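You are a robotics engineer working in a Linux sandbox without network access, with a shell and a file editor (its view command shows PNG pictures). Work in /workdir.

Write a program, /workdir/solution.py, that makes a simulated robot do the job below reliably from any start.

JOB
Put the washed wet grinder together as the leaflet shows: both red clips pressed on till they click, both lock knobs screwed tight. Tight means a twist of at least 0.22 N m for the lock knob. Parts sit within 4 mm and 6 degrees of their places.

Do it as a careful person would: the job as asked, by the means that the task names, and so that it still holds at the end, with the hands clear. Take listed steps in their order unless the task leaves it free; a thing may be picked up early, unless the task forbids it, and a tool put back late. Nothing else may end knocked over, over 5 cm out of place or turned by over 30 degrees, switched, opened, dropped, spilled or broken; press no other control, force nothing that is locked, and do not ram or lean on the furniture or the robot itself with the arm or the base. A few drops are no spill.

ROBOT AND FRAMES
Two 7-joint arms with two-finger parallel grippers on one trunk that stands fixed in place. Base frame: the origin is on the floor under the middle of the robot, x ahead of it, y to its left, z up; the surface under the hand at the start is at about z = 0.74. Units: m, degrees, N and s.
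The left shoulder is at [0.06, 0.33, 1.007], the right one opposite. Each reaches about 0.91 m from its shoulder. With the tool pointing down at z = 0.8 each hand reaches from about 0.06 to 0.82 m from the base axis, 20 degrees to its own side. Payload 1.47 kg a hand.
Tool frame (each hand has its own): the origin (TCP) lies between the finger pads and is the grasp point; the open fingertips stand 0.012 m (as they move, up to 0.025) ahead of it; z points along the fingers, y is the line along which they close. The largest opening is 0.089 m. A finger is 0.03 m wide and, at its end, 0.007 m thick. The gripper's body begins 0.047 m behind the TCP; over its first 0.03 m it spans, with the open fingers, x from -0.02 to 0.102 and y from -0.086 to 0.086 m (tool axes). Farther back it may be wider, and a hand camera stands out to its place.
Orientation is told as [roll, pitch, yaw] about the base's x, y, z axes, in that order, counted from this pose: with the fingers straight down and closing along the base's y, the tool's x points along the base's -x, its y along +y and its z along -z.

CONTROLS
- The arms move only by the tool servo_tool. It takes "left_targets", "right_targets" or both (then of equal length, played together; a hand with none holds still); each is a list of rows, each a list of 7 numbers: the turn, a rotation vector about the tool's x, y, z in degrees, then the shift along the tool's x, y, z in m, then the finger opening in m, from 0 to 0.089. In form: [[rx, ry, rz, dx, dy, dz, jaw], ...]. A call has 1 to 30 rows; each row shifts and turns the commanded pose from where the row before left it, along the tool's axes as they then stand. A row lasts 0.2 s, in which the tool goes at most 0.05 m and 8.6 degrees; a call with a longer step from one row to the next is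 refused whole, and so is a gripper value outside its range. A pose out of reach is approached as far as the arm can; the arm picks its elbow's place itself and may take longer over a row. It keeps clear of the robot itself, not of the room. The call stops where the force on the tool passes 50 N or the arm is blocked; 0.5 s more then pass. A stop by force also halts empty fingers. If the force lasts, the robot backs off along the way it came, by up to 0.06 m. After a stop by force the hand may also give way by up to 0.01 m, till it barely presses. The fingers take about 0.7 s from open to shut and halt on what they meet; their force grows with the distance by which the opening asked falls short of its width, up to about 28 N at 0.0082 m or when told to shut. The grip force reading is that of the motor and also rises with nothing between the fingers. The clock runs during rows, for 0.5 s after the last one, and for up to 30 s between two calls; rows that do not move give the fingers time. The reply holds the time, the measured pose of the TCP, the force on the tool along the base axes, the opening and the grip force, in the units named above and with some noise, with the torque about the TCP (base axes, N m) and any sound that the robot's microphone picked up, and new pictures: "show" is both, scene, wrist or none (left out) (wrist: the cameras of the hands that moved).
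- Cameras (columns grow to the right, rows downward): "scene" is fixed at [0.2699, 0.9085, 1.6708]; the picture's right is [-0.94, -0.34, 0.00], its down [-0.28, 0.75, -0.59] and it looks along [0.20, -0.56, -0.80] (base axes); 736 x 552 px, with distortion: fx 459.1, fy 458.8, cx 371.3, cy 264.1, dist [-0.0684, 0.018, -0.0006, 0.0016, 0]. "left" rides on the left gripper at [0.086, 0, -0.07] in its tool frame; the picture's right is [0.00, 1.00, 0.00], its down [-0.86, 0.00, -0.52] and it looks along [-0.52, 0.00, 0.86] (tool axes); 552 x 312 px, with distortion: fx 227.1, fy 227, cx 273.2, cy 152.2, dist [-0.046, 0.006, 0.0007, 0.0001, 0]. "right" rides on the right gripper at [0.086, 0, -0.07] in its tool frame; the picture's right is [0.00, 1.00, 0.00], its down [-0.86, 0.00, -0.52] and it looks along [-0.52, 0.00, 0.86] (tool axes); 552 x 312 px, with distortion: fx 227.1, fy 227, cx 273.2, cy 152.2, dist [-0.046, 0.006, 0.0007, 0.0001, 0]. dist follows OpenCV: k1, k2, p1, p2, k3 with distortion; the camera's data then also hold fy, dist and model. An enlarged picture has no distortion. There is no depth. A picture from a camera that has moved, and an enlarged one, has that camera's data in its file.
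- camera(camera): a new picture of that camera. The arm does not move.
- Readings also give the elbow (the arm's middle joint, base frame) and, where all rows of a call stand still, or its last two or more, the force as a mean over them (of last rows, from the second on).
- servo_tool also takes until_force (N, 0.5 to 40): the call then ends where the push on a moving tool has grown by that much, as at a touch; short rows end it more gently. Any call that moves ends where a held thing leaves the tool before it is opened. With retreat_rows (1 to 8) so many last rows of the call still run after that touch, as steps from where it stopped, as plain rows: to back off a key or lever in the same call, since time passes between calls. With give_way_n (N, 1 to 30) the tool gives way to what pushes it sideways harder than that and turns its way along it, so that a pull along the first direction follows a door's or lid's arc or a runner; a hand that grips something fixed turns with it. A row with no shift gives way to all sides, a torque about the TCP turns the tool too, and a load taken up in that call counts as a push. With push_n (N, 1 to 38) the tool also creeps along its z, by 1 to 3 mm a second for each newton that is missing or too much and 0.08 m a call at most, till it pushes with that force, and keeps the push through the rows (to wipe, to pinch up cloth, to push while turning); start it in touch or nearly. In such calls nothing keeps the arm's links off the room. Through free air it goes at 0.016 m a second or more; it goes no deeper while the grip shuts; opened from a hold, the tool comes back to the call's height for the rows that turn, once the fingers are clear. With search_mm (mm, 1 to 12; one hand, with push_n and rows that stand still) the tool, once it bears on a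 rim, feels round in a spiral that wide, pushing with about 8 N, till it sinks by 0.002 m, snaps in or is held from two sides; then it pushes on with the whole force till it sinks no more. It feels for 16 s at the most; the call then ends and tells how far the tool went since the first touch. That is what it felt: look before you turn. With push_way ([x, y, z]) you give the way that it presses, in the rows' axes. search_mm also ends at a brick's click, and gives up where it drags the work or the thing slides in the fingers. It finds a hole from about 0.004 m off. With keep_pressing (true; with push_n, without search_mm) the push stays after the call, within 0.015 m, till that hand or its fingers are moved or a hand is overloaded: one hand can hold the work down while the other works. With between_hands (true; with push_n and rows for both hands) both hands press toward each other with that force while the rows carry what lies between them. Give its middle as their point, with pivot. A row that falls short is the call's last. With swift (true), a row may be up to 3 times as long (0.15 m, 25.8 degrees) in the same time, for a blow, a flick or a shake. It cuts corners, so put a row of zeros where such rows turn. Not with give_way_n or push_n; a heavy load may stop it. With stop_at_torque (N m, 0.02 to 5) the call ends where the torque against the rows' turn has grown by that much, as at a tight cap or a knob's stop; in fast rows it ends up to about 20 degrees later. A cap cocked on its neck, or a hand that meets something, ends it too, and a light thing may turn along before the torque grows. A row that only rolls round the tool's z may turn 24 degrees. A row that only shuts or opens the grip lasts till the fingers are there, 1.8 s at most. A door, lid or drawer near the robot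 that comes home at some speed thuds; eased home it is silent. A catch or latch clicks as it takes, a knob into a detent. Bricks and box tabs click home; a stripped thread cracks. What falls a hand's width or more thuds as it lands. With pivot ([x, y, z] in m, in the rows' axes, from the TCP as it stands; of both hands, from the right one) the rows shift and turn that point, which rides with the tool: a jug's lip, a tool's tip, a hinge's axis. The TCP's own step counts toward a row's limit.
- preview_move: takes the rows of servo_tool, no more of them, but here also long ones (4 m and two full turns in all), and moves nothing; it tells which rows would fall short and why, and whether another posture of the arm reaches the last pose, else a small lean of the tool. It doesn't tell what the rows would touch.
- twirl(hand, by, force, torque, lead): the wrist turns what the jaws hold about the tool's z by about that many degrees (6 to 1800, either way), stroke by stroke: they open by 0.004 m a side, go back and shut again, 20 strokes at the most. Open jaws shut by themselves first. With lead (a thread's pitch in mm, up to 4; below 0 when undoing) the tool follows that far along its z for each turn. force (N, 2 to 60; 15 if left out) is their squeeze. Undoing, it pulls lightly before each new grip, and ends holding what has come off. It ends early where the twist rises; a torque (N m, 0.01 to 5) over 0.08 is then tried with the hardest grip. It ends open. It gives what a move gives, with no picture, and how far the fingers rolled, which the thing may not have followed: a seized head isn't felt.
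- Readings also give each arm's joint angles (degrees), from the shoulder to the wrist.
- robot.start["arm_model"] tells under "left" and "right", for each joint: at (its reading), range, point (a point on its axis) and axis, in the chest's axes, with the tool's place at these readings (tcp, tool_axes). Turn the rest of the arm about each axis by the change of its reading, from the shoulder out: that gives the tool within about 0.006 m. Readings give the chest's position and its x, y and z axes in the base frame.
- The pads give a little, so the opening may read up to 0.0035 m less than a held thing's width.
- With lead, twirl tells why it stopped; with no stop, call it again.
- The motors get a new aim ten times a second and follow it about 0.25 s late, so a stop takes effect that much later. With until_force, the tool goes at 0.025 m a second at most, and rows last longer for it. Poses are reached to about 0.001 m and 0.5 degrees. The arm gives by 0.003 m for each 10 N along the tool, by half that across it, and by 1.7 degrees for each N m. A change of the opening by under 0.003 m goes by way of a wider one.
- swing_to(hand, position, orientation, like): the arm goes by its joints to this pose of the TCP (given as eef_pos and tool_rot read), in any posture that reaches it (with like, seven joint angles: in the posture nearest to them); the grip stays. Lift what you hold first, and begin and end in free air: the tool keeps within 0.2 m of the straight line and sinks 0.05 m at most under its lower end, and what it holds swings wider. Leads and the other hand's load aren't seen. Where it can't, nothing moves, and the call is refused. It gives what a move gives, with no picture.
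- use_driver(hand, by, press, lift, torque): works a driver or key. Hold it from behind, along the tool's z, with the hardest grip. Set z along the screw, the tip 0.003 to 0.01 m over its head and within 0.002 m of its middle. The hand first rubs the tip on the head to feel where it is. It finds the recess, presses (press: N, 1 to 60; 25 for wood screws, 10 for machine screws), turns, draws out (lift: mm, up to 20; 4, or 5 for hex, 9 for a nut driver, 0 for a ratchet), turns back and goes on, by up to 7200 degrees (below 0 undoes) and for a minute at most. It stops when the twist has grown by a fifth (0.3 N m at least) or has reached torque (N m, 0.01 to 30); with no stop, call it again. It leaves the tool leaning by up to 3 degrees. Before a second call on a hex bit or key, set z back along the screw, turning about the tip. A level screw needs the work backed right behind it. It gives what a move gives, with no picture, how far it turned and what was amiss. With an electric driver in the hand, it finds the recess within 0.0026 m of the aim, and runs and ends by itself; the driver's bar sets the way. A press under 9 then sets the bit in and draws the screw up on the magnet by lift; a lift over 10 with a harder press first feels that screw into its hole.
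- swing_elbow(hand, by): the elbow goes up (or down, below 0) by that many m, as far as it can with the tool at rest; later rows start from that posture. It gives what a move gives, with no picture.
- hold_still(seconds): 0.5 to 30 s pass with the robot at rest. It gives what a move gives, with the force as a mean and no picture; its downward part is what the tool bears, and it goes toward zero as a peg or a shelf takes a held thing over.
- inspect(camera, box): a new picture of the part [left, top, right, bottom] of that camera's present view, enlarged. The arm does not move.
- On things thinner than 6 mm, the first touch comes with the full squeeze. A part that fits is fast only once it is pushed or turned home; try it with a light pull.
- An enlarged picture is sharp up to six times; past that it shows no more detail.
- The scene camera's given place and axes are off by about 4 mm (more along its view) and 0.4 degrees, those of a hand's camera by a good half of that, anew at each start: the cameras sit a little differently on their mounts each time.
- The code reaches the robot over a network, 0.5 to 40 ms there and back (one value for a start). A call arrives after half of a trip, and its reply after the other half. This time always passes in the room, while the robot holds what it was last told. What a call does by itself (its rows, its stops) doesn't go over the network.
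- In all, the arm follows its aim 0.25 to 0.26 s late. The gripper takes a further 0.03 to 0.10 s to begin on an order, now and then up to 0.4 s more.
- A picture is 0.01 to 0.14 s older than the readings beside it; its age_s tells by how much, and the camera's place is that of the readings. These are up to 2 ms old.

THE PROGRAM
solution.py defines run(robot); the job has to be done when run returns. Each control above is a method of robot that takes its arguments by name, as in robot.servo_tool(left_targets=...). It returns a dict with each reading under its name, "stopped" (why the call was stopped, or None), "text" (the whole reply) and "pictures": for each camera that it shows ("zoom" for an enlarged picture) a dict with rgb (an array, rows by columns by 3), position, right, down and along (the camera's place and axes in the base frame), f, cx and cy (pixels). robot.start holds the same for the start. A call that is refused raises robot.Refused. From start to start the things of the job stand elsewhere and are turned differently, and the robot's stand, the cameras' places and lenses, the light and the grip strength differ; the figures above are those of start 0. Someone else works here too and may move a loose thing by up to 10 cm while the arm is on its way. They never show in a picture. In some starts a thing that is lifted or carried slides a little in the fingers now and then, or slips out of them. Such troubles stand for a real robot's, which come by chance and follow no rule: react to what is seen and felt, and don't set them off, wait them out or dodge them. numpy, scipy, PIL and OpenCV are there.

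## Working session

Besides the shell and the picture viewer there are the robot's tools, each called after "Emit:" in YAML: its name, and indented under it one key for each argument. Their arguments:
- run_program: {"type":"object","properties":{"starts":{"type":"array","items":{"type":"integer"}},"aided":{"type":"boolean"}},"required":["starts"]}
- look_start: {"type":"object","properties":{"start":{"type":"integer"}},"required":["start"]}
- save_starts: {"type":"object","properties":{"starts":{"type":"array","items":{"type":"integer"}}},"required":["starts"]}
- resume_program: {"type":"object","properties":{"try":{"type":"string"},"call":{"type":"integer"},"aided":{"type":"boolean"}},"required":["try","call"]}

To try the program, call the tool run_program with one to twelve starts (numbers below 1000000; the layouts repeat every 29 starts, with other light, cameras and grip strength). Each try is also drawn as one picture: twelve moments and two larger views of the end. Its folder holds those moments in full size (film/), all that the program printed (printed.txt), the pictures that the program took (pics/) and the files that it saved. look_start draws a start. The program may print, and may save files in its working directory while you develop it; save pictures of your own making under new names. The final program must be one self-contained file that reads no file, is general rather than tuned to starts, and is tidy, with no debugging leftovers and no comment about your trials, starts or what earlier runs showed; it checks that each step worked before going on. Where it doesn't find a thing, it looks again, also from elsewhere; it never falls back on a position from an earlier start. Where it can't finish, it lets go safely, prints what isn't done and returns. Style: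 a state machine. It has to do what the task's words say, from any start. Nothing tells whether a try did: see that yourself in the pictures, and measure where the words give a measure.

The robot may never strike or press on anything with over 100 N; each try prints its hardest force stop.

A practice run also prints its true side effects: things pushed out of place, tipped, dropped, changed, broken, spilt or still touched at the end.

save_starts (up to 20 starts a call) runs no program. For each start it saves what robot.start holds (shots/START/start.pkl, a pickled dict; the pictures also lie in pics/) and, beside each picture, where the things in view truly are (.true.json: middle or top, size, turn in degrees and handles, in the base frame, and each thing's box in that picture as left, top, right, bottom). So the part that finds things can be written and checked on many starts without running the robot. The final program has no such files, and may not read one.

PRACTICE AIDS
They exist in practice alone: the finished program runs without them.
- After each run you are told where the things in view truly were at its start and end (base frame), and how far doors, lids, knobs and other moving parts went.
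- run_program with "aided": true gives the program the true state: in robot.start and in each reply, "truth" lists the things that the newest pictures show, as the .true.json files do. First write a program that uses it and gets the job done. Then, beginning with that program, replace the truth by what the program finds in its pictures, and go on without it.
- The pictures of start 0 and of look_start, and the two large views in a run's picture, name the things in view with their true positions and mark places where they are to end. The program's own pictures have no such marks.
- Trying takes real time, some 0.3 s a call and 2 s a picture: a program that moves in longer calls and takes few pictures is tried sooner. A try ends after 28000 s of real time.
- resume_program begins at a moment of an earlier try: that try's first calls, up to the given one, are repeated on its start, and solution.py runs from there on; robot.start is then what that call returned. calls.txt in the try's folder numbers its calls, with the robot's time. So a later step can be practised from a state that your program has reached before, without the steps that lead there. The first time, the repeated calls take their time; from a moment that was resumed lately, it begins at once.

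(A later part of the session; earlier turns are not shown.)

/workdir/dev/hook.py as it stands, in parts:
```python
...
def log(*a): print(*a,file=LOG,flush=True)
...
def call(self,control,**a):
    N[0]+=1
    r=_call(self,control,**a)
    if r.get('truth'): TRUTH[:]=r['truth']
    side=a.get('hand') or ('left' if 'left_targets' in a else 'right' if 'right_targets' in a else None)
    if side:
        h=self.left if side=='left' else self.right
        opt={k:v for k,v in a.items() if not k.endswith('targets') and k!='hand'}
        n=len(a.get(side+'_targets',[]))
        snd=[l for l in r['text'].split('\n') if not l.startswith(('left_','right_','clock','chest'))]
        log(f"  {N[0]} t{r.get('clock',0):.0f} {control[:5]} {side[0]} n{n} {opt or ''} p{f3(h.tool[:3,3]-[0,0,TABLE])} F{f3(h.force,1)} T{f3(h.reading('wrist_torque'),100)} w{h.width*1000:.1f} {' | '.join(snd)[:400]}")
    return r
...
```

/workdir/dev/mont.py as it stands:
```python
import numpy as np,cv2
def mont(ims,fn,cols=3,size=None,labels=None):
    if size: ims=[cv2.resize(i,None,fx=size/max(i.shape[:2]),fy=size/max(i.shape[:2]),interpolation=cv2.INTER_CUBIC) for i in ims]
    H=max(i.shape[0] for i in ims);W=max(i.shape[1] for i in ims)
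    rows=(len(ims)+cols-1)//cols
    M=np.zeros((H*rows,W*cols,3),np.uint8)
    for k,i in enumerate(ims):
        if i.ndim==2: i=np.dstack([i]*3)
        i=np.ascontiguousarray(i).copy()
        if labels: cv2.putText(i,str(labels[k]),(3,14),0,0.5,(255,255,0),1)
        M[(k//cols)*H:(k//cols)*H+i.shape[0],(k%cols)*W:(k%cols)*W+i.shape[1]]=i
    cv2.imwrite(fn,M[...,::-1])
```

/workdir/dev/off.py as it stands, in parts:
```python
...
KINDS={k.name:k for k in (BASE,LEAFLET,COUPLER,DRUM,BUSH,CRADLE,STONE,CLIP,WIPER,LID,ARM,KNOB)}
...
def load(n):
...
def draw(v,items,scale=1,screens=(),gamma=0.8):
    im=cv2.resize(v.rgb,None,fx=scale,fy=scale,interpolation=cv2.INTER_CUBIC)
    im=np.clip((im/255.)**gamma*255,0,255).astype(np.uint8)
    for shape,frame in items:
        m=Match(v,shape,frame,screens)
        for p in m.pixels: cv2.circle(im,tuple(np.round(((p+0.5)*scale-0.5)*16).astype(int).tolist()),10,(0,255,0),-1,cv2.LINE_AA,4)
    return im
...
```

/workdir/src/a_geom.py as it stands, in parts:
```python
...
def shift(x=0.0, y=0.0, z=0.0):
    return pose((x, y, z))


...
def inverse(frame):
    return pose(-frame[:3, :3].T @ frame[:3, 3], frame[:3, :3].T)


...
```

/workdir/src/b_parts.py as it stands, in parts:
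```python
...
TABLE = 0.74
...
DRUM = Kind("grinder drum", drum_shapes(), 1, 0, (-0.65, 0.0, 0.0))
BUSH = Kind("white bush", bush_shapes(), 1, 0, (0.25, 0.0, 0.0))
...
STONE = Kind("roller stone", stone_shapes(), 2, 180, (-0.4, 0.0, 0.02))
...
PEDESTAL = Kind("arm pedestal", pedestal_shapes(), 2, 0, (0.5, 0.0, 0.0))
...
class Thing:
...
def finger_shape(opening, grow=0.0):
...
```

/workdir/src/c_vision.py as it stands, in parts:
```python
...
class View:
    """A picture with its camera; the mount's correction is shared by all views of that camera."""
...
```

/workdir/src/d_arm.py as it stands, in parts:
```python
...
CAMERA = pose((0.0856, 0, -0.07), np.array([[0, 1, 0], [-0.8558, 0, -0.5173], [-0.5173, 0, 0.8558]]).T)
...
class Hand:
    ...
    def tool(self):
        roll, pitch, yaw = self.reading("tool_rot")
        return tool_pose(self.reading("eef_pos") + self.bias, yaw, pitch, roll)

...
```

```bash
cd /workdir; cut -c1-260 runs/014_start2/log.txt | head -150
```

```text
== survey #0 n0 real 0
== calibrate #1 n0 real 0
  1 t1 swing r n0 {'by': 0.15} p[376.7 -269.7 393.2] F[-1.0 -0.6 0.4] T[-2.0 -5.0 1.0] w88.8 right hand out of reach, approached as far as the arm can: row 1
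  2 t7 servo r n24  p[359.7 -439.3 360.1] F[-0.2 -0.1 0.1] T[1.0 0.0 2.0] w88.8 right joints allow a turn about the tool's z of: [280.0, -240.0]
  3 t8 servo l n1  p[505.8 82.1 355.2] F[0.5 0.1 0.7] T[3.0 -2.0 -1.0] w88.9 left joints allow a turn about the tool's z of: [20.0, -320.0]
  4 t13 servo l n24  p[464.0 181.9 285.8] F[-0.8 0.8 -0.6] T[-1.0 -2.0 3.0] w88.9 left joints allow a turn about the tool's z of: [240.0, -200.0]
  5 t14 servo l n1  p[463.8 182.1 285.6] F[0.3 0.1 0.2] T[-2.0 -3.0 2.0] w88.9 left joints allow a turn about the tool's z of: [240.0, -200.0]
  8 t15 swing l n0 {'by': 0.15} p[464.4 181.4 286.4] F[-0.7 -0.8 0.0] T[-1.0 4.0 0.0] w88.9 left hand out of reach, approached as far as the arm can: row 1
  9 t19 servo l n14  p[499.7 224.9 234.4] F[-0.1 0.3 0.3] T[3.0 -3.0 1.0] w88.9 left joints allow a turn about the tool's z of: [270.0, -70.0]
  10 t20 servo l n1  p[499.8 224.8 234.5] F[0.4 -0.5 0.4] T[-1.0 -1.0 0.0] w88.9 left joints allow a turn about the tool's z of: [270.0, -70.0]
  13 t23 servo l n13  p[518.0 181.1 190.0] F[-0.9 0.0 0.2] T[-5.0 -3.0 0.0] w88.9 left joints allow a turn about the tool's z of: [190.0, -150.0]
  14 t24 servo l n1  p[517.8 181.1 189.9] F[-0.1 0.1 1.0] T[0.0 0.0 0.0] w88.9 left joints allow a turn about the tool's z of: [190.0, -150.0]
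  17 t28 servo l n21  p[473.0 170.6 267.3] F[-0.6 -0.6 0.6] T[0.0 -3.0 -3.0] w88.9 left joints allow a turn about the tool's z of: [30.0, -310.0]
  18 t29 servo l n1  p[473.1 170.7 267.4] F[0.3 -0.6 -0.3] T[0.0 -1.0 -1.0] w88.9 left joints allow a turn about the tool's z of: [30.0, -310.0]
  21 t31 servo l n6  p[501.0 9.0 337.6] F[0.2 0.3 -0.1] T[0.0 3.0 -1.0] w88.9 left joints allow a turn about the tool's z of: [50.0, -310.0]
  22 t32 servo l n1  p[501.2 9.6 337.5] F[-0.5 0.1 0.0] T[0.0 -1.0 -2.0] w88.9 left joints allow a turn about the tool's z of: [50.0, -310.0]
  24 t37 servo l n21  p[481.2 7.9 337.1] F[0.1 0.2 0.3] T[-1.0 -3.0 6.0] w88.9 left joints allow a turn about the tool's z of: [220.0, -120.0]
  25 t38 servo l n1  p[481.3 8.1 337.0] F[0.3 0.4 -1.1] T[-4.0 0.0 -3.0] w88.9 left joints allow a turn about the tool's z of: [220.0, -120.0]
 calibrate 3.8s True [0.46 0.82 0.53 0.85 0.46 0.84 0.39 0.8  0.77 0.83] mount [0.2 -2.3 1.6][0.0 -0.1 0.2] base [500.1 178.4 -0.0] h-90.1 l0.1 true [500.0 181.0 0.0] h-90.0 l0.0 tilt0
  27 t43 servo l n12  p[359.9 439.0 358.8] F[-1.5 -0.7 0.5] T[0.0 0.0 -1.0] w88.9 left joints allow a turn about the tool's z of: [240.0, -270.0]
  28 t44 servo r n1  p[359.9 -439.5 359.9] F[0.2 0.3 0.2] T[-2.0 0.0 1.0] w88.8 right joints allow a turn about the tool's z of: [280.0, -240.0]
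  29 t48 servo r n17  p[461.2 178.0 284.9] F[0.4 -0.1 0.2] T[1.0 4.0 -2.0] w88.8 right joints allow a turn about the tool's z of: [100.0, -260.0]
  30 t49 servo r n1  p[461.0 178.0 284.9] F[0.5 -0.4 -0.2] T[-1.0 -2.0 0.0] w88.8 right joints allow a turn about the tool's z of: [100.0, -260.0]
  33 t50 swing r n0 {'by': 0.15} p[460.9 177.9 285.1] F[-1.0 -0.6 -0.2] T[-3.0 3.0 3.0] w88.8 right hand out of reach, approached as far as the arm can: row 1
  34 t52 servo r n6  p[519.2 178.4 193.0] F[0.6 -0.4 0.0] T[-2.0 2.0 1.0] w88.8 right joints allow a turn about the tool's z of: [130.0, -240.0]
  35 t53 servo r n1  p[519.3 178.1 192.8] F[0.6 -0.1 0.1] T[-1.0 1.0 1.0] w88.8 right joints allow a turn about the tool's z of: [130.0, -240.0]
  38 t55 servo r n7  p[482.9 6.2 335.4] F[0.4 -0.3 -0.3] T[1.0 -1.0 3.0] w88.8 right joints allow a turn about the tool's z of: [120.0, -220.0]
  39 t56 servo r n1  p[482.9 6.6 335.5] F[-0.4 0.0 0.1] T[-3.0 5.0 0.0] w88.8 right joints allow a turn about the tool's z of: [120.0, -220.0]
 calibrate 2.0s True [0.5  0.82 0.49 0.81 0.8 ] mount [0.3 -1.3 1.4][-0.0 -0.1 0.0] base [500.1 178.4 -0.0] h-90.1 l0.1 true [500.0 181.0 0.0] h-90.0 l0.0 tilt0
== choose #2 n40 real 72
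 6s black coupler right cost 3.3 pitch 12  from [310.0 290.0 0.0] h-78.0 l0.0 to [500.3 178.5 84.5] h-90.1 l0.1
== approach #3 n40 real 78
  41 t64 servo r n1  p[482.7 6.4 335.4] F[-0.9 0.3 -0.4] T[0.0 -3.0 0.0] w73.8 right joints allow a turn about the tool's z of: [120.0, -220.0]
  42 t67 servo r n11  p[301.0 288.3 111.6] F[-0.7 -0.5 0.0] T[0.0 -1.0 1.0] w73.8 right joints allow a turn about the tool's z of: [140.0, -260.0]
  43 t68 servo r n1  p[301.1 288.1 111.5] F[0.4 0.4 0.7] T[1.0 -2.0 -1.0] w73.8 right joints allow a turn about the tool's z of: [140.0, -260.0]
 relocate 0.2s True 0.81 [310.9 288.7 0.0] h-77.8 l0.0 true [310.0 290.0 0.0] h-78.0 l0.0 tilt0
  45 t69 servo r n5  p[310.2 289.8 51.8] F[-0.8 0.4 0.4] T[0.0 -1.0 -3.0] w73.8 right joints allow a turn about the tool's z of: [140.0, -260.0]
  46 t70 servo r n1  p[310.1 289.8 52.9] F[0.0 0.2 -0.5] T[1.0 -2.0 0.0] w73.8 right joints allow a turn about the tool's z of: [140.0, -260.0]
 relocate 0.2s True 0.84 [311.3 288.7 0.0] h-78.1 l0.0 true [310.0 290.0 0.0] h-78.0 l0.0 tilt0
== take #4 n47 real 92
  48 t71 servo r n1  p[307.6 287.9 52.9] F[-0.6 0.2 -0.1] T[3.0 -2.0 0.0] w73.8 right joints allow a turn about the tool's z of: [140.0, -260.0]
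  49 t72 servo r n1  p[306.2 287.4 52.8] F[-0.9 0.4 -0.8] T[-1.0 -3.0 -4.0] w73.8 right joints allow a turn about the tool's z of: [140.0, -260.0]
  50 t72 servo r n1  p[307.8 287.9 52.2] F[0.1 -0.1 -1.3] T[3.0 -2.0 -1.0] w73.8 right joints allow a turn about the tool's z of: [140.0, -260.0]
  51 t73 servo r n1  p[308.3 287.6 53.2] F[-0.4 -0.3 0.4] T[1.0 0.0 -3.0] w73.8 right joints allow a turn about the tool's z of: [140.0, -260.0]
  52 t74 servo r n1  p[306.2 288.5 53.1] F[-0.1 -0.3 0.8] T[1.0 -1.0 0.0] w73.8 right joints allow a turn about the tool's z of: [140.0, -260.0]
  53 t76 servo r n7 {'until_force': 7} p[307.0 288.1 25.1] F[-0.1 0.0 0.4] T[1.0 -1.0 -1.0] w73.8 right joints allow a turn about the tool's z of: [140.0, -260.0]
  54 t76 servo r n1  p[307.3 287.3 27.8] F[-0.5 -0.1 0.0] T[-1.0 -3.0 1.0] w73.8 right joints allow a turn about the tool's z of: [140.0, -260.0]
  55 t77 servo r n1  p[307.7 287.9 26.3] F[0.5 0.6 -0.5] T[-1.0 -1.0 2.0] w73.8 right joints allow a turn about the tool's z of: [140.0, -260.0]
  56 t78 servo r n1  p[307.7 287.9 26.4] F[0.0 0.0 0.8] T[0.0 -1.0 0.0] w73.8 right joints allow a turn about the tool's z of: [140.0, -260.0]
  57 t79 servo r n1  p[307.4 287.8 27.1] F[-1.0 0.2 0.0] T[-2.0 2.0 1.0] w73.8 right joints allow a turn about the tool's z of: [140.0, -260.0]
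  58 t79 servo r n1  p[307.3 287.6 27.2] F[0.3 0.0 -0.3] T[2.0 2.0 2.0] w73.8 right joints allow a turn about the tool's z of: [140.0, -260.0]
  59 t81 servo r n1  p[307.0 287.8 27.5] F[0.3 1.4 0.1] T[2.0 -1.0 2.0] w55.8 right joints allow a turn about the tool's z of: [140.0, -260.0]
  60 t82 servo r n1  p[307.0 287.8 27.5] F[-0.4 0.2 -0.3] T[3.0 -3.0 -2.0] w55.8 right joints allow a turn about the tool's z of: [140.0, -260.0]
 measure_grip 0.2s 0.81 [311.5 288.4 0.1] h-78.8 l0.1 true [310.0 289.0 0.0] h-78.0 l0.0 tilt0 loose [0.2 -0.1 -0.1][-0.4 -0.1 -0.1]
  62 t83 servo r n3  p[306.7 287.2 52.2] F[-0.7 -0.3 -0.6] T[-2.0 0.0 0.0] w55.8 right joints allow a turn about the tool's z of: [140.0, -260.0]
== carry #5 n62 real 108
  63 t84 swing r n0 {'by': 0.15} p[306.7 287.5 52.5] F[0.3 0.2 -0.9] T[2.0 0.0 1.0] w55.8 right hand out of reach, approached as far as the arm can: row 1
  64 t87 servo r n12  p[496.1 180.5 147.0] F[1.0 -0.6 -0.7] T[0.0 -2.0 -1.0] w55.8 right joints allow a turn about the tool's z of: [140.0, -250.0]
== align #6 n64 real 112
  65 t88 servo r n1  p[496.0 180.8 147.5] F[-0.5 0.2 0.4] T[-2.0 3.0 -1.0] w55.8 right joints allow a turn about the tool's z of: [140.0, -250.0]
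 measure_slide 0.1s 0.74 slide [-0.2 -0.0 0.2][0.0 0.1 -0.0] at [500.5 180.2 120.0] h-89.8 l0.3 true [499.0 181.0 120.0] h-89.0 l0.0 tilt1
 measure_support 0.1s [0.] [500.1 178.4 -0.0] h-90.1 l0.1 -> [500.0 178.6 -0.0] h-90.1 l0.1 true [500.0 181.0 0.0] h-90.0 l0.0 tilt0
== insert #7 n67 real 115
  68 t89 servo r n3  p[496.0 179.7 131.1] F[0.3 -0.4 -0.5] T[2.0 1.0 1.0] w55.8 right joints allow a turn about the tool's z of: [140.0, -250.0]
  69 t90 servo r n1  p[496.0 179.7 130.7] F[0.4 0.6 -0.8] T[1.0 1.0 -4.0] w55.8 right joints allow a turn about the tool's z of: [140.0, -250.0]
  70 t90 servo r n1  p[495.6 178.4 130.8] F[-0.1 0.5 -0.1] T[0.0 2.0 3.0] w55.8 right joints allow a turn about the tool's z of: [140.0, -250.0]
  71 t91 servo r n1  p[495.9 179.8 130.6] F[0.4 -0.6 -0.1] T[-3.0 -2.0 -3.0] w55.8 right joints allow a turn about the tool's z of: [140.0, -250.0]
  72 t92 servo r n1  p[496.2 178.9 132.2] F[-0.8 -0.6 0.2] T[-2.0 2.0 -2.0] w55.8 right joints allow a turn about the tool's z of: [140.0, -250.0]
  73 t93 servo r n1  p[496.0 179.4 131.0] F[-0.6 -0.4 -0.4] T[2.0 -1.0 -1.0] w55.8 right joints allow a turn about the tool's z of: [140.0, -250.0]
  74 t96 servo r n13 {'until_force': 6} p[496.1 179.6 112.6] F[3.3 1.5 1.3] T[5.0 -6.0 -5.0] w55.8 right joints allow a turn about the tool's z of: [140.0, -250.0] | stopped in row 13 (right hand): the force on the tool changed by as much as was asked; the com
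  75 t97 servo r n2  p[496.2 179.6 112.6] F[3.5 0.2 1.0] T[1.0 -6.0 -3.0] w55.8 right joints allow a turn about the tool's z of: [140.0, -250.0]
== release #8 n75 real 126
  76 t98 servo r n1  p[494.9 180.2 112.5] F[-1.0 -0.3 0.2] T[2.0 0.0 -2.0] w63.7 right joints allow a turn about the tool's z of: [140.0, -250.0]
  77 t99 servo r n6  p[495.4 180.4 173.2] F[-0.4 -0.4 -0.1] T[-1.0 1.0 0.0] w63.7 right joints allow a turn about the tool's z of: [140.0, -250.0]
 left at [500.6 178.9 85.1] h-90.0 l0.2 off [-0.2 0.5 0.6][0.1 0.0 0.1]
== verify #9 n77 real 129
== choose #10 n77 real 129
 2s grinder drum left cost 0.8 pitch 12  from [383.0 450.0 0.0] h-96.0 l0.0 to [500.3 178.5 86.0] h-90.1 l0.1
== approach #11 n77 real 131
  78 t106 servo r n18  p[359.4 -440.9 361.2] F[0.6 -0.9 0.1] T[-4.0 0.0 2.0] w63.7 right joints allow a turn about the tool's z of: [280.0, -240.0]
  79 t107 servo l n1  p[360.2 438.8 359.0] F[0.6 0.8 1.4] T[-1.0 -1.0 -1.0] w29.7 left joints allow a turn about the tool's z of: [240.0, -270.0]
  80 t108 swing l n0 {'by': 0.15} p[360.2 438.8 359.0] F[-0.9 0.6 -0.6] T[-1.0 -1.0 -2.0] w29.7 left hand out of reach, approached as far as the arm can: row 1
  81 t110 servo l n10  p[381.5 451.8 209.8] F[1.4 -0.1 -0.7] T[1.0 -3.0 3.0] w29.7 left joints allow a turn about the tool's z of: [140.0, -280.0]
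  82 t111 servo l n1  p[381.7 451.8 209.9] F[-0.1 -1.0 -0.1] T[-2.0 1.0 -2.0] w29.7 left joints allow a turn about the tool's z of: [140.0, -280.0]
 relocate 0.2s True 0.67 [383.2 448.8 -0.0] h-96.0 l0.0 true [383.0 450.0 0.0] h-96.0 l0.0 tilt0
  84 t113 servo l n5  p[381.9 451.4 149.9] F[0.2 -0.3 -0.9] T[3.0 0.0 -1.0] w29.7 left joints allow a turn about the tool's z of: [130.0, -280.0]
  85 t113 servo l n1  p[382.0 451.5 150.2] F[-0.2 0.4 -0.2] T[-1.0 3.0 1.0] w29.7 left joints allow a turn about the tool's z of: [130.0, -280.0]
 relocate 0.2s True 0.65 [382.9 449.0 -0.0] h-96.0 l0.0 true [383.0 450.0 0.0] h-96.0 l0.0 tilt0
== take #12 n86 real 147
  87 t114 servo l n1  p[382.0 451.1 150.2] F[0.0 1.3 0.4] T[3.0 2.0 1.0] w29.7 left joints allow a turn about the tool's z of: [130.0, -280.0]
  88 t115 servo l n1  p[381.9 450.8 149.4] F[0.0 0.2 -0.1] T[2.0 1.0 -1.0] w29.7 left joints allow a turn about the tool's z of: [130.0, -280.0]
  89 t116 servo l n1  p[382.7 452.5 151.2] F[-0.5 0.7 -0.4] T[-4.0 4.0 -2.0] w29.7 left joints allow a turn about the tool's z of: [130.0, -280.0]
  90 t116 servo l n1  p[381.7 450.9 150.2] F[-0.4 -0.6 0.2] T[1.0 -3.0 -1.0] w29.7 left joints allow a turn about the tool's z of: [130.0, -280.0]
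  91 t117 servo l n1  p[382.0 450.1 150.5] F[-0.3 0.2 0.6] T[-1.0 -1.0 -1.0] w29.7 left joints allow a turn about the tool's z of: [130.0, -280.0]
  92 t122 servo l n24 {'until_force': 7} p[381.1 452.0 54.6] F[-0.6 0.7 1.2] T[-3.0 1.0 -1.0] w30.0 left joints allow a turn about the tool's z of: [120.0, -280.0]
  93 t123 servo l n1  p[382.1 451.4 55.4] F[0.2 0.4 -0.2] T[1.0 2.0 0.0] w29.4 left joints allow a turn about the tool's z of: [120.0, -280.0]
  94 t124 servo l n1  p[382.0 451.3 54.6] F[0.1 0.2 0.5] T[-3.0 2.0 -3.0] w29.4 left joints allow a turn about the tool's z of: [130.0, -280.0]
  95 t125 servo l n1  p[381.8 450.9 55.4] F[0.7 -0.2 0.1] T[4.0 3.0 -3.0] w29.4 left joints allow a turn about the tool's z of: [130.0, -280.0]
  96 t125 servo l n1  p[381.7 451.0 55.4] F[0.0 -0.4 -0.7] T[1.0 1.0 -1.0] w29.4 left joints allow a turn about the tool's z of: [120.0, -280.0]
  97 t126 servo l n1  p[382.1 450.8 55.5] F[-0.3 0.5 -0.4] T[2.0 1.0 -2.0] w29.4 left joints allow a turn about the tool's z of: [130.0, -280.0]
  98 t127 servo l n1  p[381.9 450.9 55.5] F[0.2 1.1 0.3] T[6.0 -5.0 -4.0] w12.0 left joints allow a turn about the tool's z of: [130.0, -280.0]
  99 t128 servo l n1  p[381.9 450.9 55.5] F[-0.5 0.3 1.0] T[7.0 -5.0 -5.0] w12.0 left joints allow a turn about the tool's z of: [130.0, -280.0]
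 measure_grip 0.2s 0.25 [382.7 449.6 -0.0] h-96.1 l0.0 true [383.0 450.0 0.0] h-96.0 l0.0 tilt0 loose [-0.1 -0.0 0.1][-0.1 -0.4 -0.0]
  101 t130 servo l n3  p[381.9 450.9 80.8] F[0.2 -0.1 -12.6] T[3.0 -1.0 1.0] w12.0 left joints allow a turn about the tool's z of: [130.0, -280.0]
== carry #13 n101 real 166
  102 t131 swing l n0 {'by': 0.15} p[383.0 451.3 80.7] F[-0.7 0.8 -13.2] T[0.0 5.0 -2.0] w12.0 left hand out of reach, approached as far as the arm can: row 1
  103 t135 servo l n14  p[499.3 177.8 179.0] F[-0.1 -0.5 -13.0] T[4.0 0.0 2.0] w12.0 left joints allow a turn about the tool's z of: [120.0, -220.0]
== align #14 n103 real 175
  104 t136 servo l n1  p[499.1 178.2 179.3] F[0.2 0.1 -13.5] T[3.0 2.0 0.0] w12.0 left joints allow a turn about the tool's z of: [120.0, -220.0]
 measure_slide 0.1s 0.17 slide [0.6 0.1 0.1][-0.0 -0.7 0.0] at [499.4 177.5 123.9] h-90.1 l0.9 true [500.0 178.0 123.0] h-90.0 l0.0 tilt0
 measure_support 0.1s [0.] [500.1 178.4 -0.0] h-90.1 l0.1 -> [500.1 178.4 -0.0] h-90.1 l0.1 true [500.0 181.0 0.0] h-90.0 l0.0 tilt0
== insert #15 n106 real 179
  107 t138 servo l n3  p[499.7 182.4 161.2] F[0.2 -0.8 -12.5] T[5.0 0.0 -1.0] w12.0 left joints allow a turn about the tool's z of: [120.0, -230.0]
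  108 t138 servo l n1  p[498.5 179.0 161.0] F[0.4 -0.2 -13.0] T[1.0 -2.0 2.0] w12.0 left joints allow a turn about the tool's z of: [120.0, -220.0]
  109 t139 servo l n1  p[499.1 181.4 162.1] F[-0.2 0.7 -13.8] T[0.0 5.0 -1.0] w12.0 left joints allow a turn about the tool's z of: [120.0, -230.0]
  110 t140 servo l n1  p[499.7 180.4 161.5] F[-0.4 -0.7 -13.0] T[1.0 -1.0 0.0] w12.0 left joints allow a turn about the tool's z of: [120.0, -230.0]
  111 t140 servo l n1  p[499.1 179.3 161.3] F[-0.1 0.0 -13.0] T[4.0 4.0 0.0] w12.0 left joints allow a turn about the tool's z of: [120.0, -220.0]
  112 t141 servo l n1  p[499.9 180.5 161.1] F[0.9 -1.0 -12.7] T[5.0 3.0 -2.0] w12.0 left joints allow a turn about the tool's z of: [120.0, -220.0]
  113 t144 servo l n13 {'until_force': 6} p[499.3 180.2 143.4] F[-0.3 0.2 -11.3] T[-1.0 -2.0 2.0] w12.0 left joints allow a turn about the tool's z of: [120.0, -230.0] | stopped in row 12 (left hand): the force on the tool changed by as much as was asked; the 
  114 t145 servo l n2  p[499.3 180.1 143.4] F[0.7 1.2 -11.5] T[2.0 1.0 5.0] w12.0 left joints allow a turn about the tool's z of: [120.0, -230.0]
== release #16 n114 real 195
  115 t147 servo l n1  p[499.5 180.1 142.3] F[0.4 -0.4 0.3] T[-1.0 0.0 2.0] w19.5 left joints allow a turn about the tool's z of: [120.0, -230.0]
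  116 t148 servo l n5  p[499.6 180.7 202.1] F[-0.3 0.5 -0.6] T[-4.0 3.0 0.0] w19.5 left joints allow a turn about the tool's z of: [120.0, -220.0]
 left at [500.1 178.3 87.9] h-90.1 l0.6 off [0.2 -0.1 2.0][-0.0 -0.1 -0.0]
== verify #17 n116 real 199
== choose #18 n116 real 199
 14s white bush left cost 4.1 pitch 0  from [284.0 112.0 0.0] h-81.0 l0.0 to [500.2 178.3 111.9] h-75.1 l0.6
== approach #19 n116 real 214
  117 t163 servo l n1  p[499.7 180.6 202.1] F[-0.1 0.2 -0.2] T[3.0 1.0 -1.0] w39.8 left joints allow a turn about the tool's z of: [120.0, -220.0]
  118 t166 servo l n10  p[282.8 111.7 108.6] F[-0.4 0.1 0.4] T[4.0 0.0 3.0] w39.8 left joints allow a turn about the tool's z of: [170.0, -270.0]
  119 t167 servo l n1  p[282.9 111.6 108.8] F[0.4 0.5 0.2] T[0.0 -1.0 0.0] w39.8 left joints allow a turn about the tool's z of: [170.0, -270.0]
 relocate 0.2s True 0.87 [283.6 110.6 -0.0] h-81.0 l0.0 true [284.0 112.0 0.0] h-81.0 l0.0 tilt0
  121 t169 servo l n5  p[285.0 109.8 48.8] F[0.6 0.6 0.9] T[1.0 -1.0 -2.0] w39.8 left joints allow a turn about the tool's z of: [130.0, -230.0]
  122 t170 servo l n1  p[285.0 109.8 49.0] F[0.5 -1.9 0.4] T[1.0 1.0 -3.0] w39.8 left joints allow a turn about the tool's z of: [130.0, -230.0]
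 relocate 0.2s True 0.79 [283.5 110.5 -0.0] h-81.0 l0.0 true [284.0 112.0 0.0] h-81.0 l0.0 tilt0
== take #20 n123 real 234
  124 t171 servo l n1  p[283.0 111.7 48.4] F[0.1 -0.3 -0.8] T[0.0 0.0 -2.0] w39.8 left joints allow a turn about the tool's z of: [130.0, -270.0]
  125 t171 servo l n1  p[283.7 110.1 48.9] F[0.4 0.9 0.0] T[-1.0 -1.0 1.0] w39.8 left joints allow a turn about the tool's z of: [130.0, -230.0]
  126 t173 servo l n6 {'until_force': 7} p[283.4 110.5 27.6] F[-0.6 -0.4 -0.5] T[-1.0 1.0 -4.0] w39.8 left joints allow a turn about the tool's z of: [120.0, -230.0]
  127 t174 servo l n1  p[283.8 109.6 27.7] F[-0.3 -0.6 0.0] T[0.0 2.0 -3.0] w21.4 left joints allow a turn about the tool's z of: [120.0, -230.0]
  128 t175 servo l n1  p[283.9 109.6 27.7] F[0.5 -0.6 -0.1] T[1.0 1.0 3.0] w21.4 left joints allow a turn about the tool's z of: [120.0, -230.0]
 measure_grip 0.2s 0.67 [283.5 110.6 -0.0] h-81.0 l0.0 true [284.0 112.0 0.0] h-80.0 l0.0 tilt0 loose [-0.6 -0.1 0.7][-0.2 -0.4 0.0]
  130 t176 servo l n3  p[283.3 109.9 51.8] F[0.4 -0.2 0.0] T[-1.0 -2.0 1.0] w21.4 left joints allow a turn about the tool's z of: [130.0, -270.0]
== carry #21 n130 real 244
  131 t180 servo l n15  p[500.1 177.9 199.1] F[0.3 0.7 0.2] T[0.0 -2.0 -1.0] w21.4 left joints allow a turn about the tool's z of: [100.0, -240.0]
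== align #22 n131 real 251
  132 t181 servo l n1  p[500.0 177.6 199.4] F[-0.4 0.4 0.2] T[3.0 -3.0 -2.0] w21.4 left joints allow a turn about the tool's z of: [100.0, -240.0]
 measure_slide 0.2s 0.7 slide [0.5 -0.1 -0.7][-0.1 0.7 0.0] at [500.3 178.1 172.5] h-75.2 l1.4 true [500.0 180.0 172.0] h-74.0 l0.0 tilt1
 measure_support 0.3s [0.33 0.64] [500.1 178.3 87.9] h-90.1 l0.6 -> [500.6 177.7 86.5] h-90.1 l0.6 true [500.0 179.0 87.0] h-90.0 l0.0 tilt0
== insert #23 n135 real 256
```

```bash
cd /workdir; sed -i "s/if not l.startswith(('left_','right_','clock','chest'))\]/if not l.startswith(('left_','right_','clock','chest')) and 'joints allow a turn' not in l]/" dev/hook.py; cat > dev/lg.sh <<'E'
#!/bin/bash
# lg.sh run [from] [to] : compact log
sed -e 's/\(left\|right\) joints allow a turn about the tool.s z of: \[[^]]*\]//' -e 's/the force on the tool changed by as much as was asked.*/FORCE/' -e 's/ T\[[^]]*\]//' /workdir/runs/$1*/log.txt | sed -n "${2:-1},${3:-\$}p" | cut -c1-${W:-220}
E
chmod +x dev/lg.sh; dev/lg.sh 014_start2 151 | grep -v "n1  p"; echo; dev/lg.sh 014_start7 | grep -v "^  [0-9]" | tail -42; grep -m1 "stopped in row" runs/014_start2/log.txt
```

```text
  136 t183 servo l n3  p[501.4 177.0 177.9] F[-0.6 -1.4 1.0] w21.4 
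  142 t191 servo l n24 {'until_force': 6} p[501.4 178.1 141.9] F[-0.5 0.0 0.7] w20.4  | stopped in row 22 (left hand): FORCE
  143 t192 servo l n2  p[501.4 178.1 141.9] F[-0.4 -0.7 0.3] w20.4 
== release #24 n143 real 279
  145 t195 servo l n6  p[501.1 177.6 202.6] F[-0.2 -0.6 -1.1] w29.8 
 left at [501.4 178.6 114.7] h-74.8 l0.7 off [-0.6 0.9 4.2][0.3 -0.1 0.3]
== verify #25 n145 real 284
== choose #26 n145 real 284
 1s roller cradle left cost 0.0 pitch 0  from [349.0 -202.0 0.0] h-89.0 l0.0 to [500.7 177.7 117.5] h-90.1 l0.6
== approach #27 n145 real 285
  147 t200 servo l n12  p[346.1 -201.1 215.0] F[0.4 0.9 0.6] w37.6 
 relocate 0.4s True 0.61 [348.7 -203.1 -0.0] h-89.4 l0.0 true [349.0 -202.0 0.0] h-89.0 l0.0 tilt0
  150 t203 servo l n5  p[350.8 -203.5 155.0] F[-0.6 -0.3 0.9] w37.6 
 relocate 0.3s True 0.63 [348.8 -202.9 -0.0] h-89.4 l0.0 true [349.0 -202.0 0.0] h-89.0 l0.0 tilt0
== take #28 n152 real 298
  158 t211 servo l n16 {'until_force': 7} p[349.3 -202.6 92.4] F[0.3 0.6 0.1] w37.6 
 measure_grip 0.5s 0.71 [348.5 -203.0 -0.1] h-89.4 l0.1 true [348.0 -202.0 0.0] h-89.0 l0.0 tilt0 loose [-0.1 -0.1 0.2][-0.0 0.1 -0.0]
  167 t218 servo l n3  p[348.0 -202.8 118.8] F[0.3 0.3 -1.1] w19.3 
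== carry #29 n167 real 316
  168 t224 servo l n23  p[499.4 177.3 257.0] F[0.2 0.5 -0.5] w19.3 
== align #30 n168 real 326
 measure_slide 0.2s 0.68 slide [0.0 -0.1 0.3][-0.0 -0.1 -0.1] at [500.2 177.6 164.0] h-90.0 l0.2 true [500.0 179.0 164.0] h-90.0 l0.0 tilt0
 measure_support 0.3s [0.  0.7] [500.6 177.7 86.5] h-90.1 l0.6 -> [500.7 178.1 86.3] h-90.1 l0.6 true [500.0 179.0 87.0] h-90.0 l0.0 tilt0
== insert #31 n172 real 331
  173 t227 servo l n3  p[500.2 177.1 238.5] F[0.2 0.2 -1.0] w19.3 
  179 t234 servo l n18 {'until_force': 6} p[500.4 177.8 212.9] F[-0.2 -0.1 -0.5] w19.3  | stopped in row 16 (left hand): FORCE
  180 t235 servo l n2  p[500.4 177.8 212.9] F[0.1 0.3 0.7] w19.3 
== release #32 n180 real 346
  182 t238 servo l n6  p[500.3 177.1 273.8] F[-1.1 0.4 -0.3] w27.7 
 left at [500.9 177.9 119.7] h-90.0 l0.2 off [0.3 0.2 2.4][-0.1 -0.1 0.1]
== verify #33 n182 real 349
== choose #34 n182 real 349
 2s roller stone right cost 3.3 pitch 0  from [487.0 -235.0 0.0] h84.0 l0.0 to [500.9 128.9 112.8] h90.0 l0.2
== approach #35 n182 real 351
  183 t244 servo l n19  p[361.1 440.8 358.9] F[-1.0 -0.2 -0.4] w27.7 
  185 t246 swing r n0 {'by': 0.15} p[359.8 -440.5 361.0] F[0.4 -0.9 -0.9] w73.3 right hand out of reach, approached as far as the arm can: row 1
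  186 t249 servo r n12  p[488.2 -235.5 150.8] F[0.9 0.7 -0.8] w73.3 
 relocate 0.8s False 0.38 [487.0 -235.0 0.0] h84.0 l0.0 true [487.0 -235.0 0.0] h84.0 l0.0 tilt0
 relocate 0.7s False 0.39 [488.3 -233.9 -0.0] h82.9 l0.0 true [487.0 -235.0 0.0] h84.0 l0.0 tilt0
 relocate 0.7s False 0.08 [406.4 -359.7 -0.0] h91.9 l0.0 true [487.0 -235.0 0.0] h84.0 l0.0 tilt0
 relocate 0.7s False 0.09 [488.7 -342.9 -0.0] h95.4 l0.0 true [487.0 -235.0 0.0] h84.0 l0.0 tilt0
 search_round 4.3s False 0.09 [487.0 -235.0 0.0] h84.0 l0.0 true [487.0 -235.0 0.0] h84.0 l0.0 tilt0
Traceback (most recent call last):
  File "solution.py", line 1634, in run
    state=aided_survey(job) if name=='survey' and LAYOUTS else (job.attempt(state) if hasattr(job,'attempt') else state())
                                                                                                                  ~~~~~^^
  File "solution.py", line 1443, in approach
    raise Halted("part lost")
<run_path>.Halted: part lost


 relocate 0.2s True 0.76 [496.7 432.7 -0.0] h46.0 l0.0 true [497.0 431.0 0.0] h46.0 l0.0 tilt0
== take #28 n137 real 283
 measure_grip 0.2s 0.66 [496.8 431.8 -0.0] h46.0 l0.0 true [497.0 431.0 0.0] h38.0 l0.0 tilt1 loose [-1.9 -0.0 2.4][0.4 -0.8 -0.1]
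== carry #29 n148 real 296
== align #30 n149 real 303
 measure_slide 0.1s 0.61 slide [1.9 0.1 -2.6][0.4 1.1 -0.3] at [451.2 284.8 173.7] h45.6 l1.0 true [452.0 281.0 172.0] h38.0 l0.0 tilt1
 measure_support 0.3s [0.34 0.22] [449.2 279.8 88.7] h-90.0 l0.7 -> [450.3 279.6 88.4] h-90.0 l0.9 true [450.0 279.0 87.0] h-90.0 l0.0 tilt0
== insert #31 n153 real 308
== release #32 n161 real 325
 left at [450.0 279.9 141.7] h44.9 l0.8 off [0.1 -0.1 29.3][0.1 0.1 -0.0]
== verify #33 n163 real 329
== choose #34 n163 real 329
 1s roller cradle left cost 0.0 pitch 0  from [281.0 -80.0 0.0] h-88.0 l0.0 to [450.1 279.8 119.4] h-90.0 l0.9
== approach #35 n163 real 330
 relocate 0.4s True 0.62 [279.6 -79.7 -0.0] h-87.7 l0.0 true [281.0 -80.0 0.0] h-88.0 l0.0 tilt0
 relocate 0.4s True 0.63 [279.7 -79.7 -0.0] h-87.7 l0.0 true [281.0 -80.0 0.0] h-88.0 l0.0 tilt0
== take #36 n170 real 343
 measure_grip 0.4s 0.68 [280.0 -80.1 -0.1] h-87.7 l0.1 true [281.0 -80.0 0.0] h-88.0 l0.0 tilt0 loose [-0.1 -0.1 0.2][-0.1 0.1 -0.0]
== carry #37 n175 real 353
== align #38 n176 real 361
 measure_slide 0.3s 0.66 slide [-0.4 -0.3 3.1][-0.1 0.4 1.7] at [450.9 278.5 164.8] h-91.9 l0.8 true [452.0 279.0 164.0] h-92.0 l0.0 tilt1
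 measure_support 0.3s [0.   0.54] [450.3 279.6 88.4] h-90.0 l0.9 -> [451.4 277.9 87.9] h-90.0 l1.0 true [451.0 278.0 87.0] h-90.0 l0.0 tilt0
== insert #39 n180 real 367
== release #40 n188 real 381
 left at [450.6 277.9 120.5] h-90.0 l0.8 off [0.3 -0.5 1.7][-0.3 0.1 0.1]
== verify #41 n190 real 383
== choose #42 n190 real 383
 1s roller stone left cost 2.7 pitch 0  from [421.0 -246.0 0.0] h-157.0 l0.0 to [450.6 326.8 113.1] h-90.0 l0.8
== approach #43 n190 real 384
 relocate 0.5s False 0.38 [421.0 -246.0 0.0] h-157.0 l0.0 true [421.0 -246.0 0.0] h-157.0 l0.0 tilt0
 relocate 0.6s False 0.39 [418.2 -246.2 -0.0] h23.5 l0.0 true [421.0 -246.0 0.0] h-157.0 l0.0 tilt0
 relocate 0.8s False 0.13 [427.8 -122.9 0.0] h65.5 l0.0 true [419.0 -15.0 0.0] h-93.0 l0.0 tilt0
 relocate 0.7s False 0.13 [513.4 -166.4 0.0] h7.1 l0.0 true [421.0 -246.0 0.0] h-157.0 l0.0 tilt0
 search_round 4.7s False 0.13 [421.0 -246.0 0.0] h-157.0 l0.0 true [421.0 -246.0 0.0] h-157.0 l0.0 tilt0
Traceback (most recent call last):
  File "solution.py", line 1634, in run
    state=aided_survey(job) if name=='survey' and LAYOUTS else (job.attempt(state) if hasattr(job,'attempt') else state())
                                                                                                                  ~~~~~^^
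  File "solution.py", line 1443, in approach
    raise Halted("part lost")
<run_path>.Halted: part lost

  74 t96 servo r n13 {'until_force': 6} p[496.1 179.6 112.6] F[3.3 1.5 1.3] T[5.0 -6.0 -5.0] w55.8 right joints allow a turn about the tool's z of: [140.0, -250.0] | stopped in row 13 (right hand): the force on the tool changed by as much as was asked; the commanded pose now lies on the row's line, as far along as the tool got
```

```bash
cd /workdir; dev/lg.sh 014_start7 | sed -n '/== choose #18/,/== take #28/p' | grep -v "n1  p" | head -60; dev/lg.sh 014_start7 | sed -n '/== align #30/,/== verify #33/p'
cat >> dev/off.py <<'E'
def run_data(run):
    ST,V=pickle.load(open(glob.glob(f'/workdir/runs/{run}*/z.pkl')[0],'rb'));out={}
    for d in V:
        pic=dict(d['pic']);pic['rgb']=cv2.imdecode(pic['rgb'],1);v=View(pic,d['mount']);v.tool=v.stated@inverse(CAMERA);v.screens=[(finger_shape(d['width'],1.2),v.tool)];v.truth=d['truth'];v.side=d['side'];v.grip=d['width'];out[d['n']]=v
    return ST,out
def things_of(S):
    out=[]
    for name,d in S['things']:
        t=Thing({**KINDS,'arm pedestal':PEDESTAL}[name],None);t.__dict__.update(d);out.append(t)
    return out
def save(ims,name='a',cols=2):
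    h=max(i.shape[0] for i in ims);w=max(i.shape[1] for i in ims)
    ims=[cv2.copyMakeBorder(i,0,h-i.shape[0],0,w-i.shape[1],0) for i in ims]
    while len(ims)%cols: ims.append(np.zeros_like(ims[0]))
    cv2.imwrite(f'/workdir/pics/{name}.png',np.vstack([np.hstack(ims[i:i+cols]) for i in range(0,len(ims),cols)])[...,::-1])
E
cat > /tmp/v.py <<'E'
exec(open('/workdir/dev/off.py').read())
ST,V=run_data('014_start2');print(list(V)); T=things_of(ST['list'][-1])
st=[t for t in T if t.kind is STONE][1]
ims=[draw(V[188],[(STONE.look,st.frame)]),V[66].rgb,V[67].rgb,V[134].rgb]
print(V[188].rgb.shape)
save(ims)
E
python /tmp/v.py
```

```text
== choose #18 n99 real 197
 2s grinder drum left cost 0.8 pitch 12  from [323.0 548.0 0.0] h-90.0 l0.0 to [449.3 280.6 86.2] h-90.0 l0.1
== approach #19 n99 real 200
  101 t161 servo l n11  p[322.0 549.4 209.2] F[-0.4 0.8 -0.1] w30.3 
 relocate 0.2s True 0.61 [322.6 549.0 -0.0] h-90.0 l0.0 true [323.0 548.0 0.0] h-90.0 l0.0 tilt0
  104 t163 servo l n5  p[320.4 550.9 149.5] F[0.3 0.3 0.4] w30.3 
 relocate 0.2s True 0.58 [322.4 548.8 -0.0] h-90.0 l0.0 true [323.0 548.0 0.0] h-90.0 l0.0 tilt0
== take #20 n106 real 213
  107 t170 servo l n24 {'until_force': 7} p[319.6 550.5 56.3] F[0.0 0.0 -1.4] w30.3 
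 measure_grip 0.2s 0.22 [321.2 548.9 -0.0] h-90.0 l0.0 true [323.0 548.0 0.0] h-90.0 l0.0 tilt0 loose [0.2 -0.0 -0.2][0.2 -1.2 0.0]
  113 t174 servo l n3  p[320.5 550.3 79.1] F[0.1 0.1 -12.3] w11.6 
== carry #21 n113 real 226
  114 t175 swing l n0 {'by': 0.15} p[320.7 551.6 79.9] F[-0.2 0.4 -12.3] w11.6 left hand out of reach, approached as far as the arm can: row 1
  115 t179 servo l n14  p[447.0 283.4 178.5] F[-1.2 -0.3 -12.9] w11.6 
== align #22 n115 real 234
 measure_slide 0.1s 0.27 slide [0.5 -0.0 -0.1][0.2 0.1 0.0] at [448.7 281.0 124.2] h-90.1 l0.6 true [450.0 280.0 122.0] h-90.0 l0.0 tilt0
 measure_support 0.1s [0.] [449.1 280.6 0.2] h-90.0 l0.1 -> [449.1 280.6 0.2] h-90.0 l0.1 true [450.0 281.0 0.0] h-90.0 l0.0 tilt0
== insert #23 n118 real 238
  119 t182 servo l n3  p[447.0 281.7 161.1] F[0.4 0.5 -12.0] w11.6 
  125 t188 servo l n14 {'until_force': 6} p[447.4 282.4 143.8] F[-1.1 0.5 -12.8] w11.6  | stopped in row 12 (left hand): FORCE
  126 t189 servo l n2  p[447.4 282.4 143.8] F[-0.1 0.0 -12.1] w11.6 
== release #24 n126 real 253
  128 t192 servo l n5  p[449.2 282.4 200.5] F[-1.1 -1.4 0.3] w20.8 
 left at [449.2 279.8 88.7] h-90.0 l0.7 off [0.8 -0.0 2.5][0.4 -0.1 0.0]
== verify #25 n128 real 257
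== choose #26 n128 real 257
 5s white bush left cost 5.6 pitch 24  from [497.0 431.0 0.0] h46.0 l0.0 to [449.1 279.8 112.7] h45.0 l0.7
== approach #27 n128 real 262
  129 t199 swing r n0 {'by': 0.15} p[359.5 -441.8 359.7] F[0.5 0.6 0.3] w63.6 right hand out of reach, approached as far as the arm can: row 1
  132 t207 servo l n24  p[492.8 443.3 115.4] F[-0.4 0.8 -0.1] w40.6 
 relocate 0.2s True 0.84 [496.9 432.5 -0.0] h46.0 l0.0 true [497.0 431.0 0.0] h46.0 l0.0 tilt0
  135 t209 servo l n5  p[493.8 441.9 54.3] F[-0.4 -0.7 -0.5] w40.6 
 relocate 0.2s True 0.76 [496.7 432.7 -0.0] h46.0 l0.0 true [497.0 431.0 0.0] h46.0 l0.0 tilt0
== take #28 n137 real 283
== align #30 n149 real 303
  150 t224 servo l n1  p[448.7 293.5 204.1] F[-0.4 0.2 -0.2] w20.5 
 measure_slide 0.1s 0.61 slide [1.9 0.1 -2.6][0.4 1.1 -0.3] at [451.2 284.8 173.7] h45.6 l1.0 true [452.0 281.0 172.0] h38.0 l0.0 tilt1
 measure_support 0.3s [0.34 0.22] [449.2 279.8 88.7] h-90.0 l0.7 -> [450.3 279.6 88.4] h-90.0 l0.9 true [450.0 279.0 87.0] h-90.0 l0.0 tilt0
== insert #31 n153 real 308
  154 t226 servo l n3  p[447.5 290.3 183.6] F[-2.0 3.4 4.0] w20.5 
  155 t226 servo l n1  p[447.2 289.0 183.3] F[0.0 4.1 3.9] w20.5 
  156 t227 servo l n1  p[446.7 289.0 183.3] F[1.0 4.4 2.4] w20.5 
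  157 t228 servo l n1  p[446.7 288.3 183.0] F[-0.8 3.7 3.5] w20.5 
  158 t229 servo l n1  p[447.2 288.8 182.8] F[-1.5 4.0 3.8] w20.5 
  159 t230 servo l n1  p[447.0 288.8 182.7] F[-1.3 2.8 2.2] w20.5 
  160 t232 servo l n24 {'until_force': 6} p[447.3 289.7 171.4] F[-1.0 3.3 1.2] w20.5  | stopped in row 9 (left hand): FORCE
  161 t233 servo l n2  p[447.4 289.1 171.5] F[-1.1 4.2 1.4] w20.5 
== release #32 n161 real 325
  162 t234 servo l n1  p[448.1 288.7 171.6] F[-1.3 0.3 0.8] w29.9 
  163 t236 servo l n6  p[448.2 288.4 231.7] F[-0.3 0.7 0.7] w29.9 
 left at [450.0 279.9 141.7] h44.9 l0.8 off [0.1 -0.1 29.3][0.1 0.1 -0.0]
== verify #33 n163 real 329
[6, 7, 11, 12, 15, 16, 19, 20, 23, 26, 31, 32, 36, 37, 40, 44, 47, 61, 66, 67, 83, 86, 100, 105, 106, 120, 123, 129, 133, 134, 135, 149, 152, 166, 170, 171, 172, 188, 189, 191, 193, 195]
(315, 552, 3)
```

View /workdir/pics/a.png

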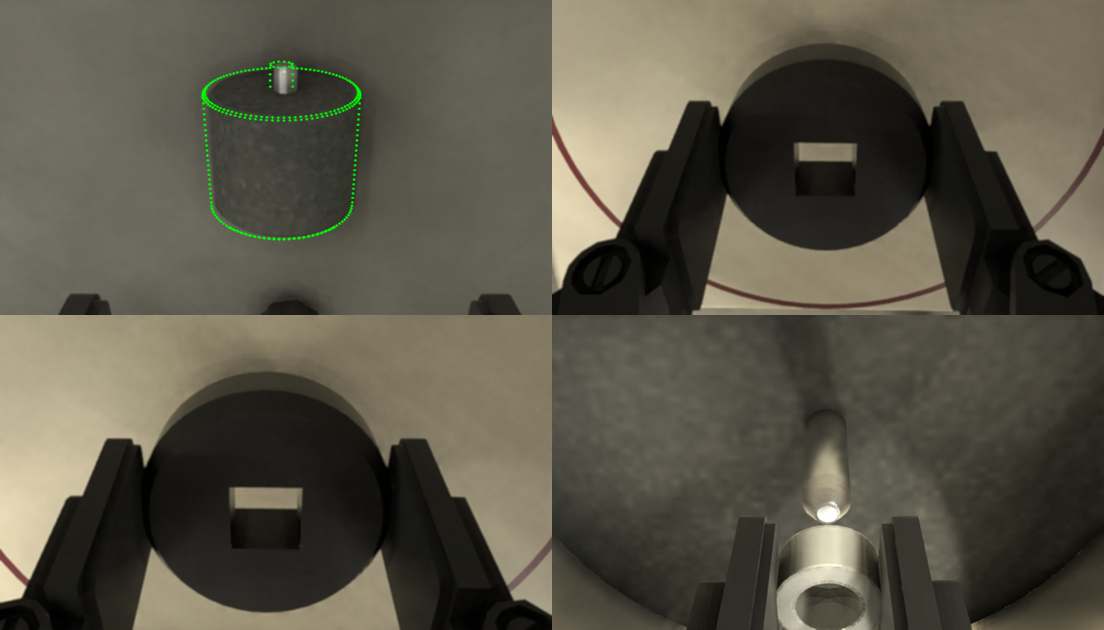

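```bash
cd /workdir; grep -A8 "== insert #31" runs/014_start7/log.txt | cut -c1-110; cat > /tmp/v.py <<'E'
exec(open('/workdir/dev/off.py').read())
ims=[]
ST,V=run_data('014_start2');T=things_of(ST['list'][23]);d=[t for t in T if t.kind is DRUM][0]
F=shift(0.5003,0.1782,TABLE+0.087)
ims+=[draw(V[134],[(DRUM.look,F)],gamma=0.7),draw(V[171],[(DRUM.look,F)],gamma=0.7)]
ST,V=run_data('014_start7');print(list(V))
F=shift(0.4496,0.2796,TABLE+0.087)
ims+=[draw(V[152],[(DRUM.look,F)],gamma=0.7)]
T=things_of(ST['list'][31]);b=[t for t in T if t.kind is BUSH][0]
ims+=[draw(V[151],[(BUSH.look,V[151].tool@b.in_hand)],gamma=0.7)]
T=things_of(ST['list'][29]);b=[t for t in T if t.kind is BUSH][0]
ims+=[draw(V[147],[(BUSH.look,V[147].tool@b.in_hand)],gamma=0.7),draw(V[151],[(BUSH.look,V[151].tool@b.in_hand)],gamma=0.7)]
save(ims)
E
python /tmp/v.py
```

```text
== insert #31 n153 real 308
  154 t226 servo l n3  p[447.5 290.3 183.6] F[-2.0 3.4 4.0] T[7.0 5.0 -2.0] w20.5 left joints allow a turn abo
  155 t226 servo l n1  p[447.2 289.0 183.3] F[0.0 4.1 3.9] T[13.0 -6.0 -1.0] w20.5 left joints allow a turn ab
  156 t227 servo l n1  p[446.7 289.0 183.3] F[1.0 4.4 2.4] T[13.0 -3.0 3.0] w20.5 left joints allow a turn abo
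  157 t228 servo l n1  p[446.7 288.3 183.0] F[-0.8 3.7 3.5] T[9.0 2.0 4.0] w20.5 left joints allow a turn abou
  158 t229 servo l n1  p[447.2 288.8 182.8] F[-1.5 4.0 3.8] T[5.0 6.0 2.0] w20.5 left joints allow a turn abou
  159 t230 servo l n1  p[447.0 288.8 182.7] F[-1.3 2.8 2.2] T[10.0 2.0 -1.0] w20.5 left joints allow a turn ab
  160 t232 servo l n24 {'until_force': 6} p[447.3 289.7 171.4] F[-1.0 3.3 1.2] T[1.0 5.0 0.0] w20.5 left joint
  161 t233 servo l n2  p[447.4 289.1 171.5] F[-1.1 4.2 1.4] T[4.0 2.0 -1.0] w20.5 left joints allow a turn abo
[7, 8, 11, 12, 16, 17, 20, 21, 24, 27, 34, 37, 42, 45, 57, 62, 77, 80, 89, 93, 94, 103, 106, 112, 117, 118, 134, 137, 147, 151, 152, 153, 167, 170, 174, 178, 179, 180, 194, 195, 197, 199, 201]
```

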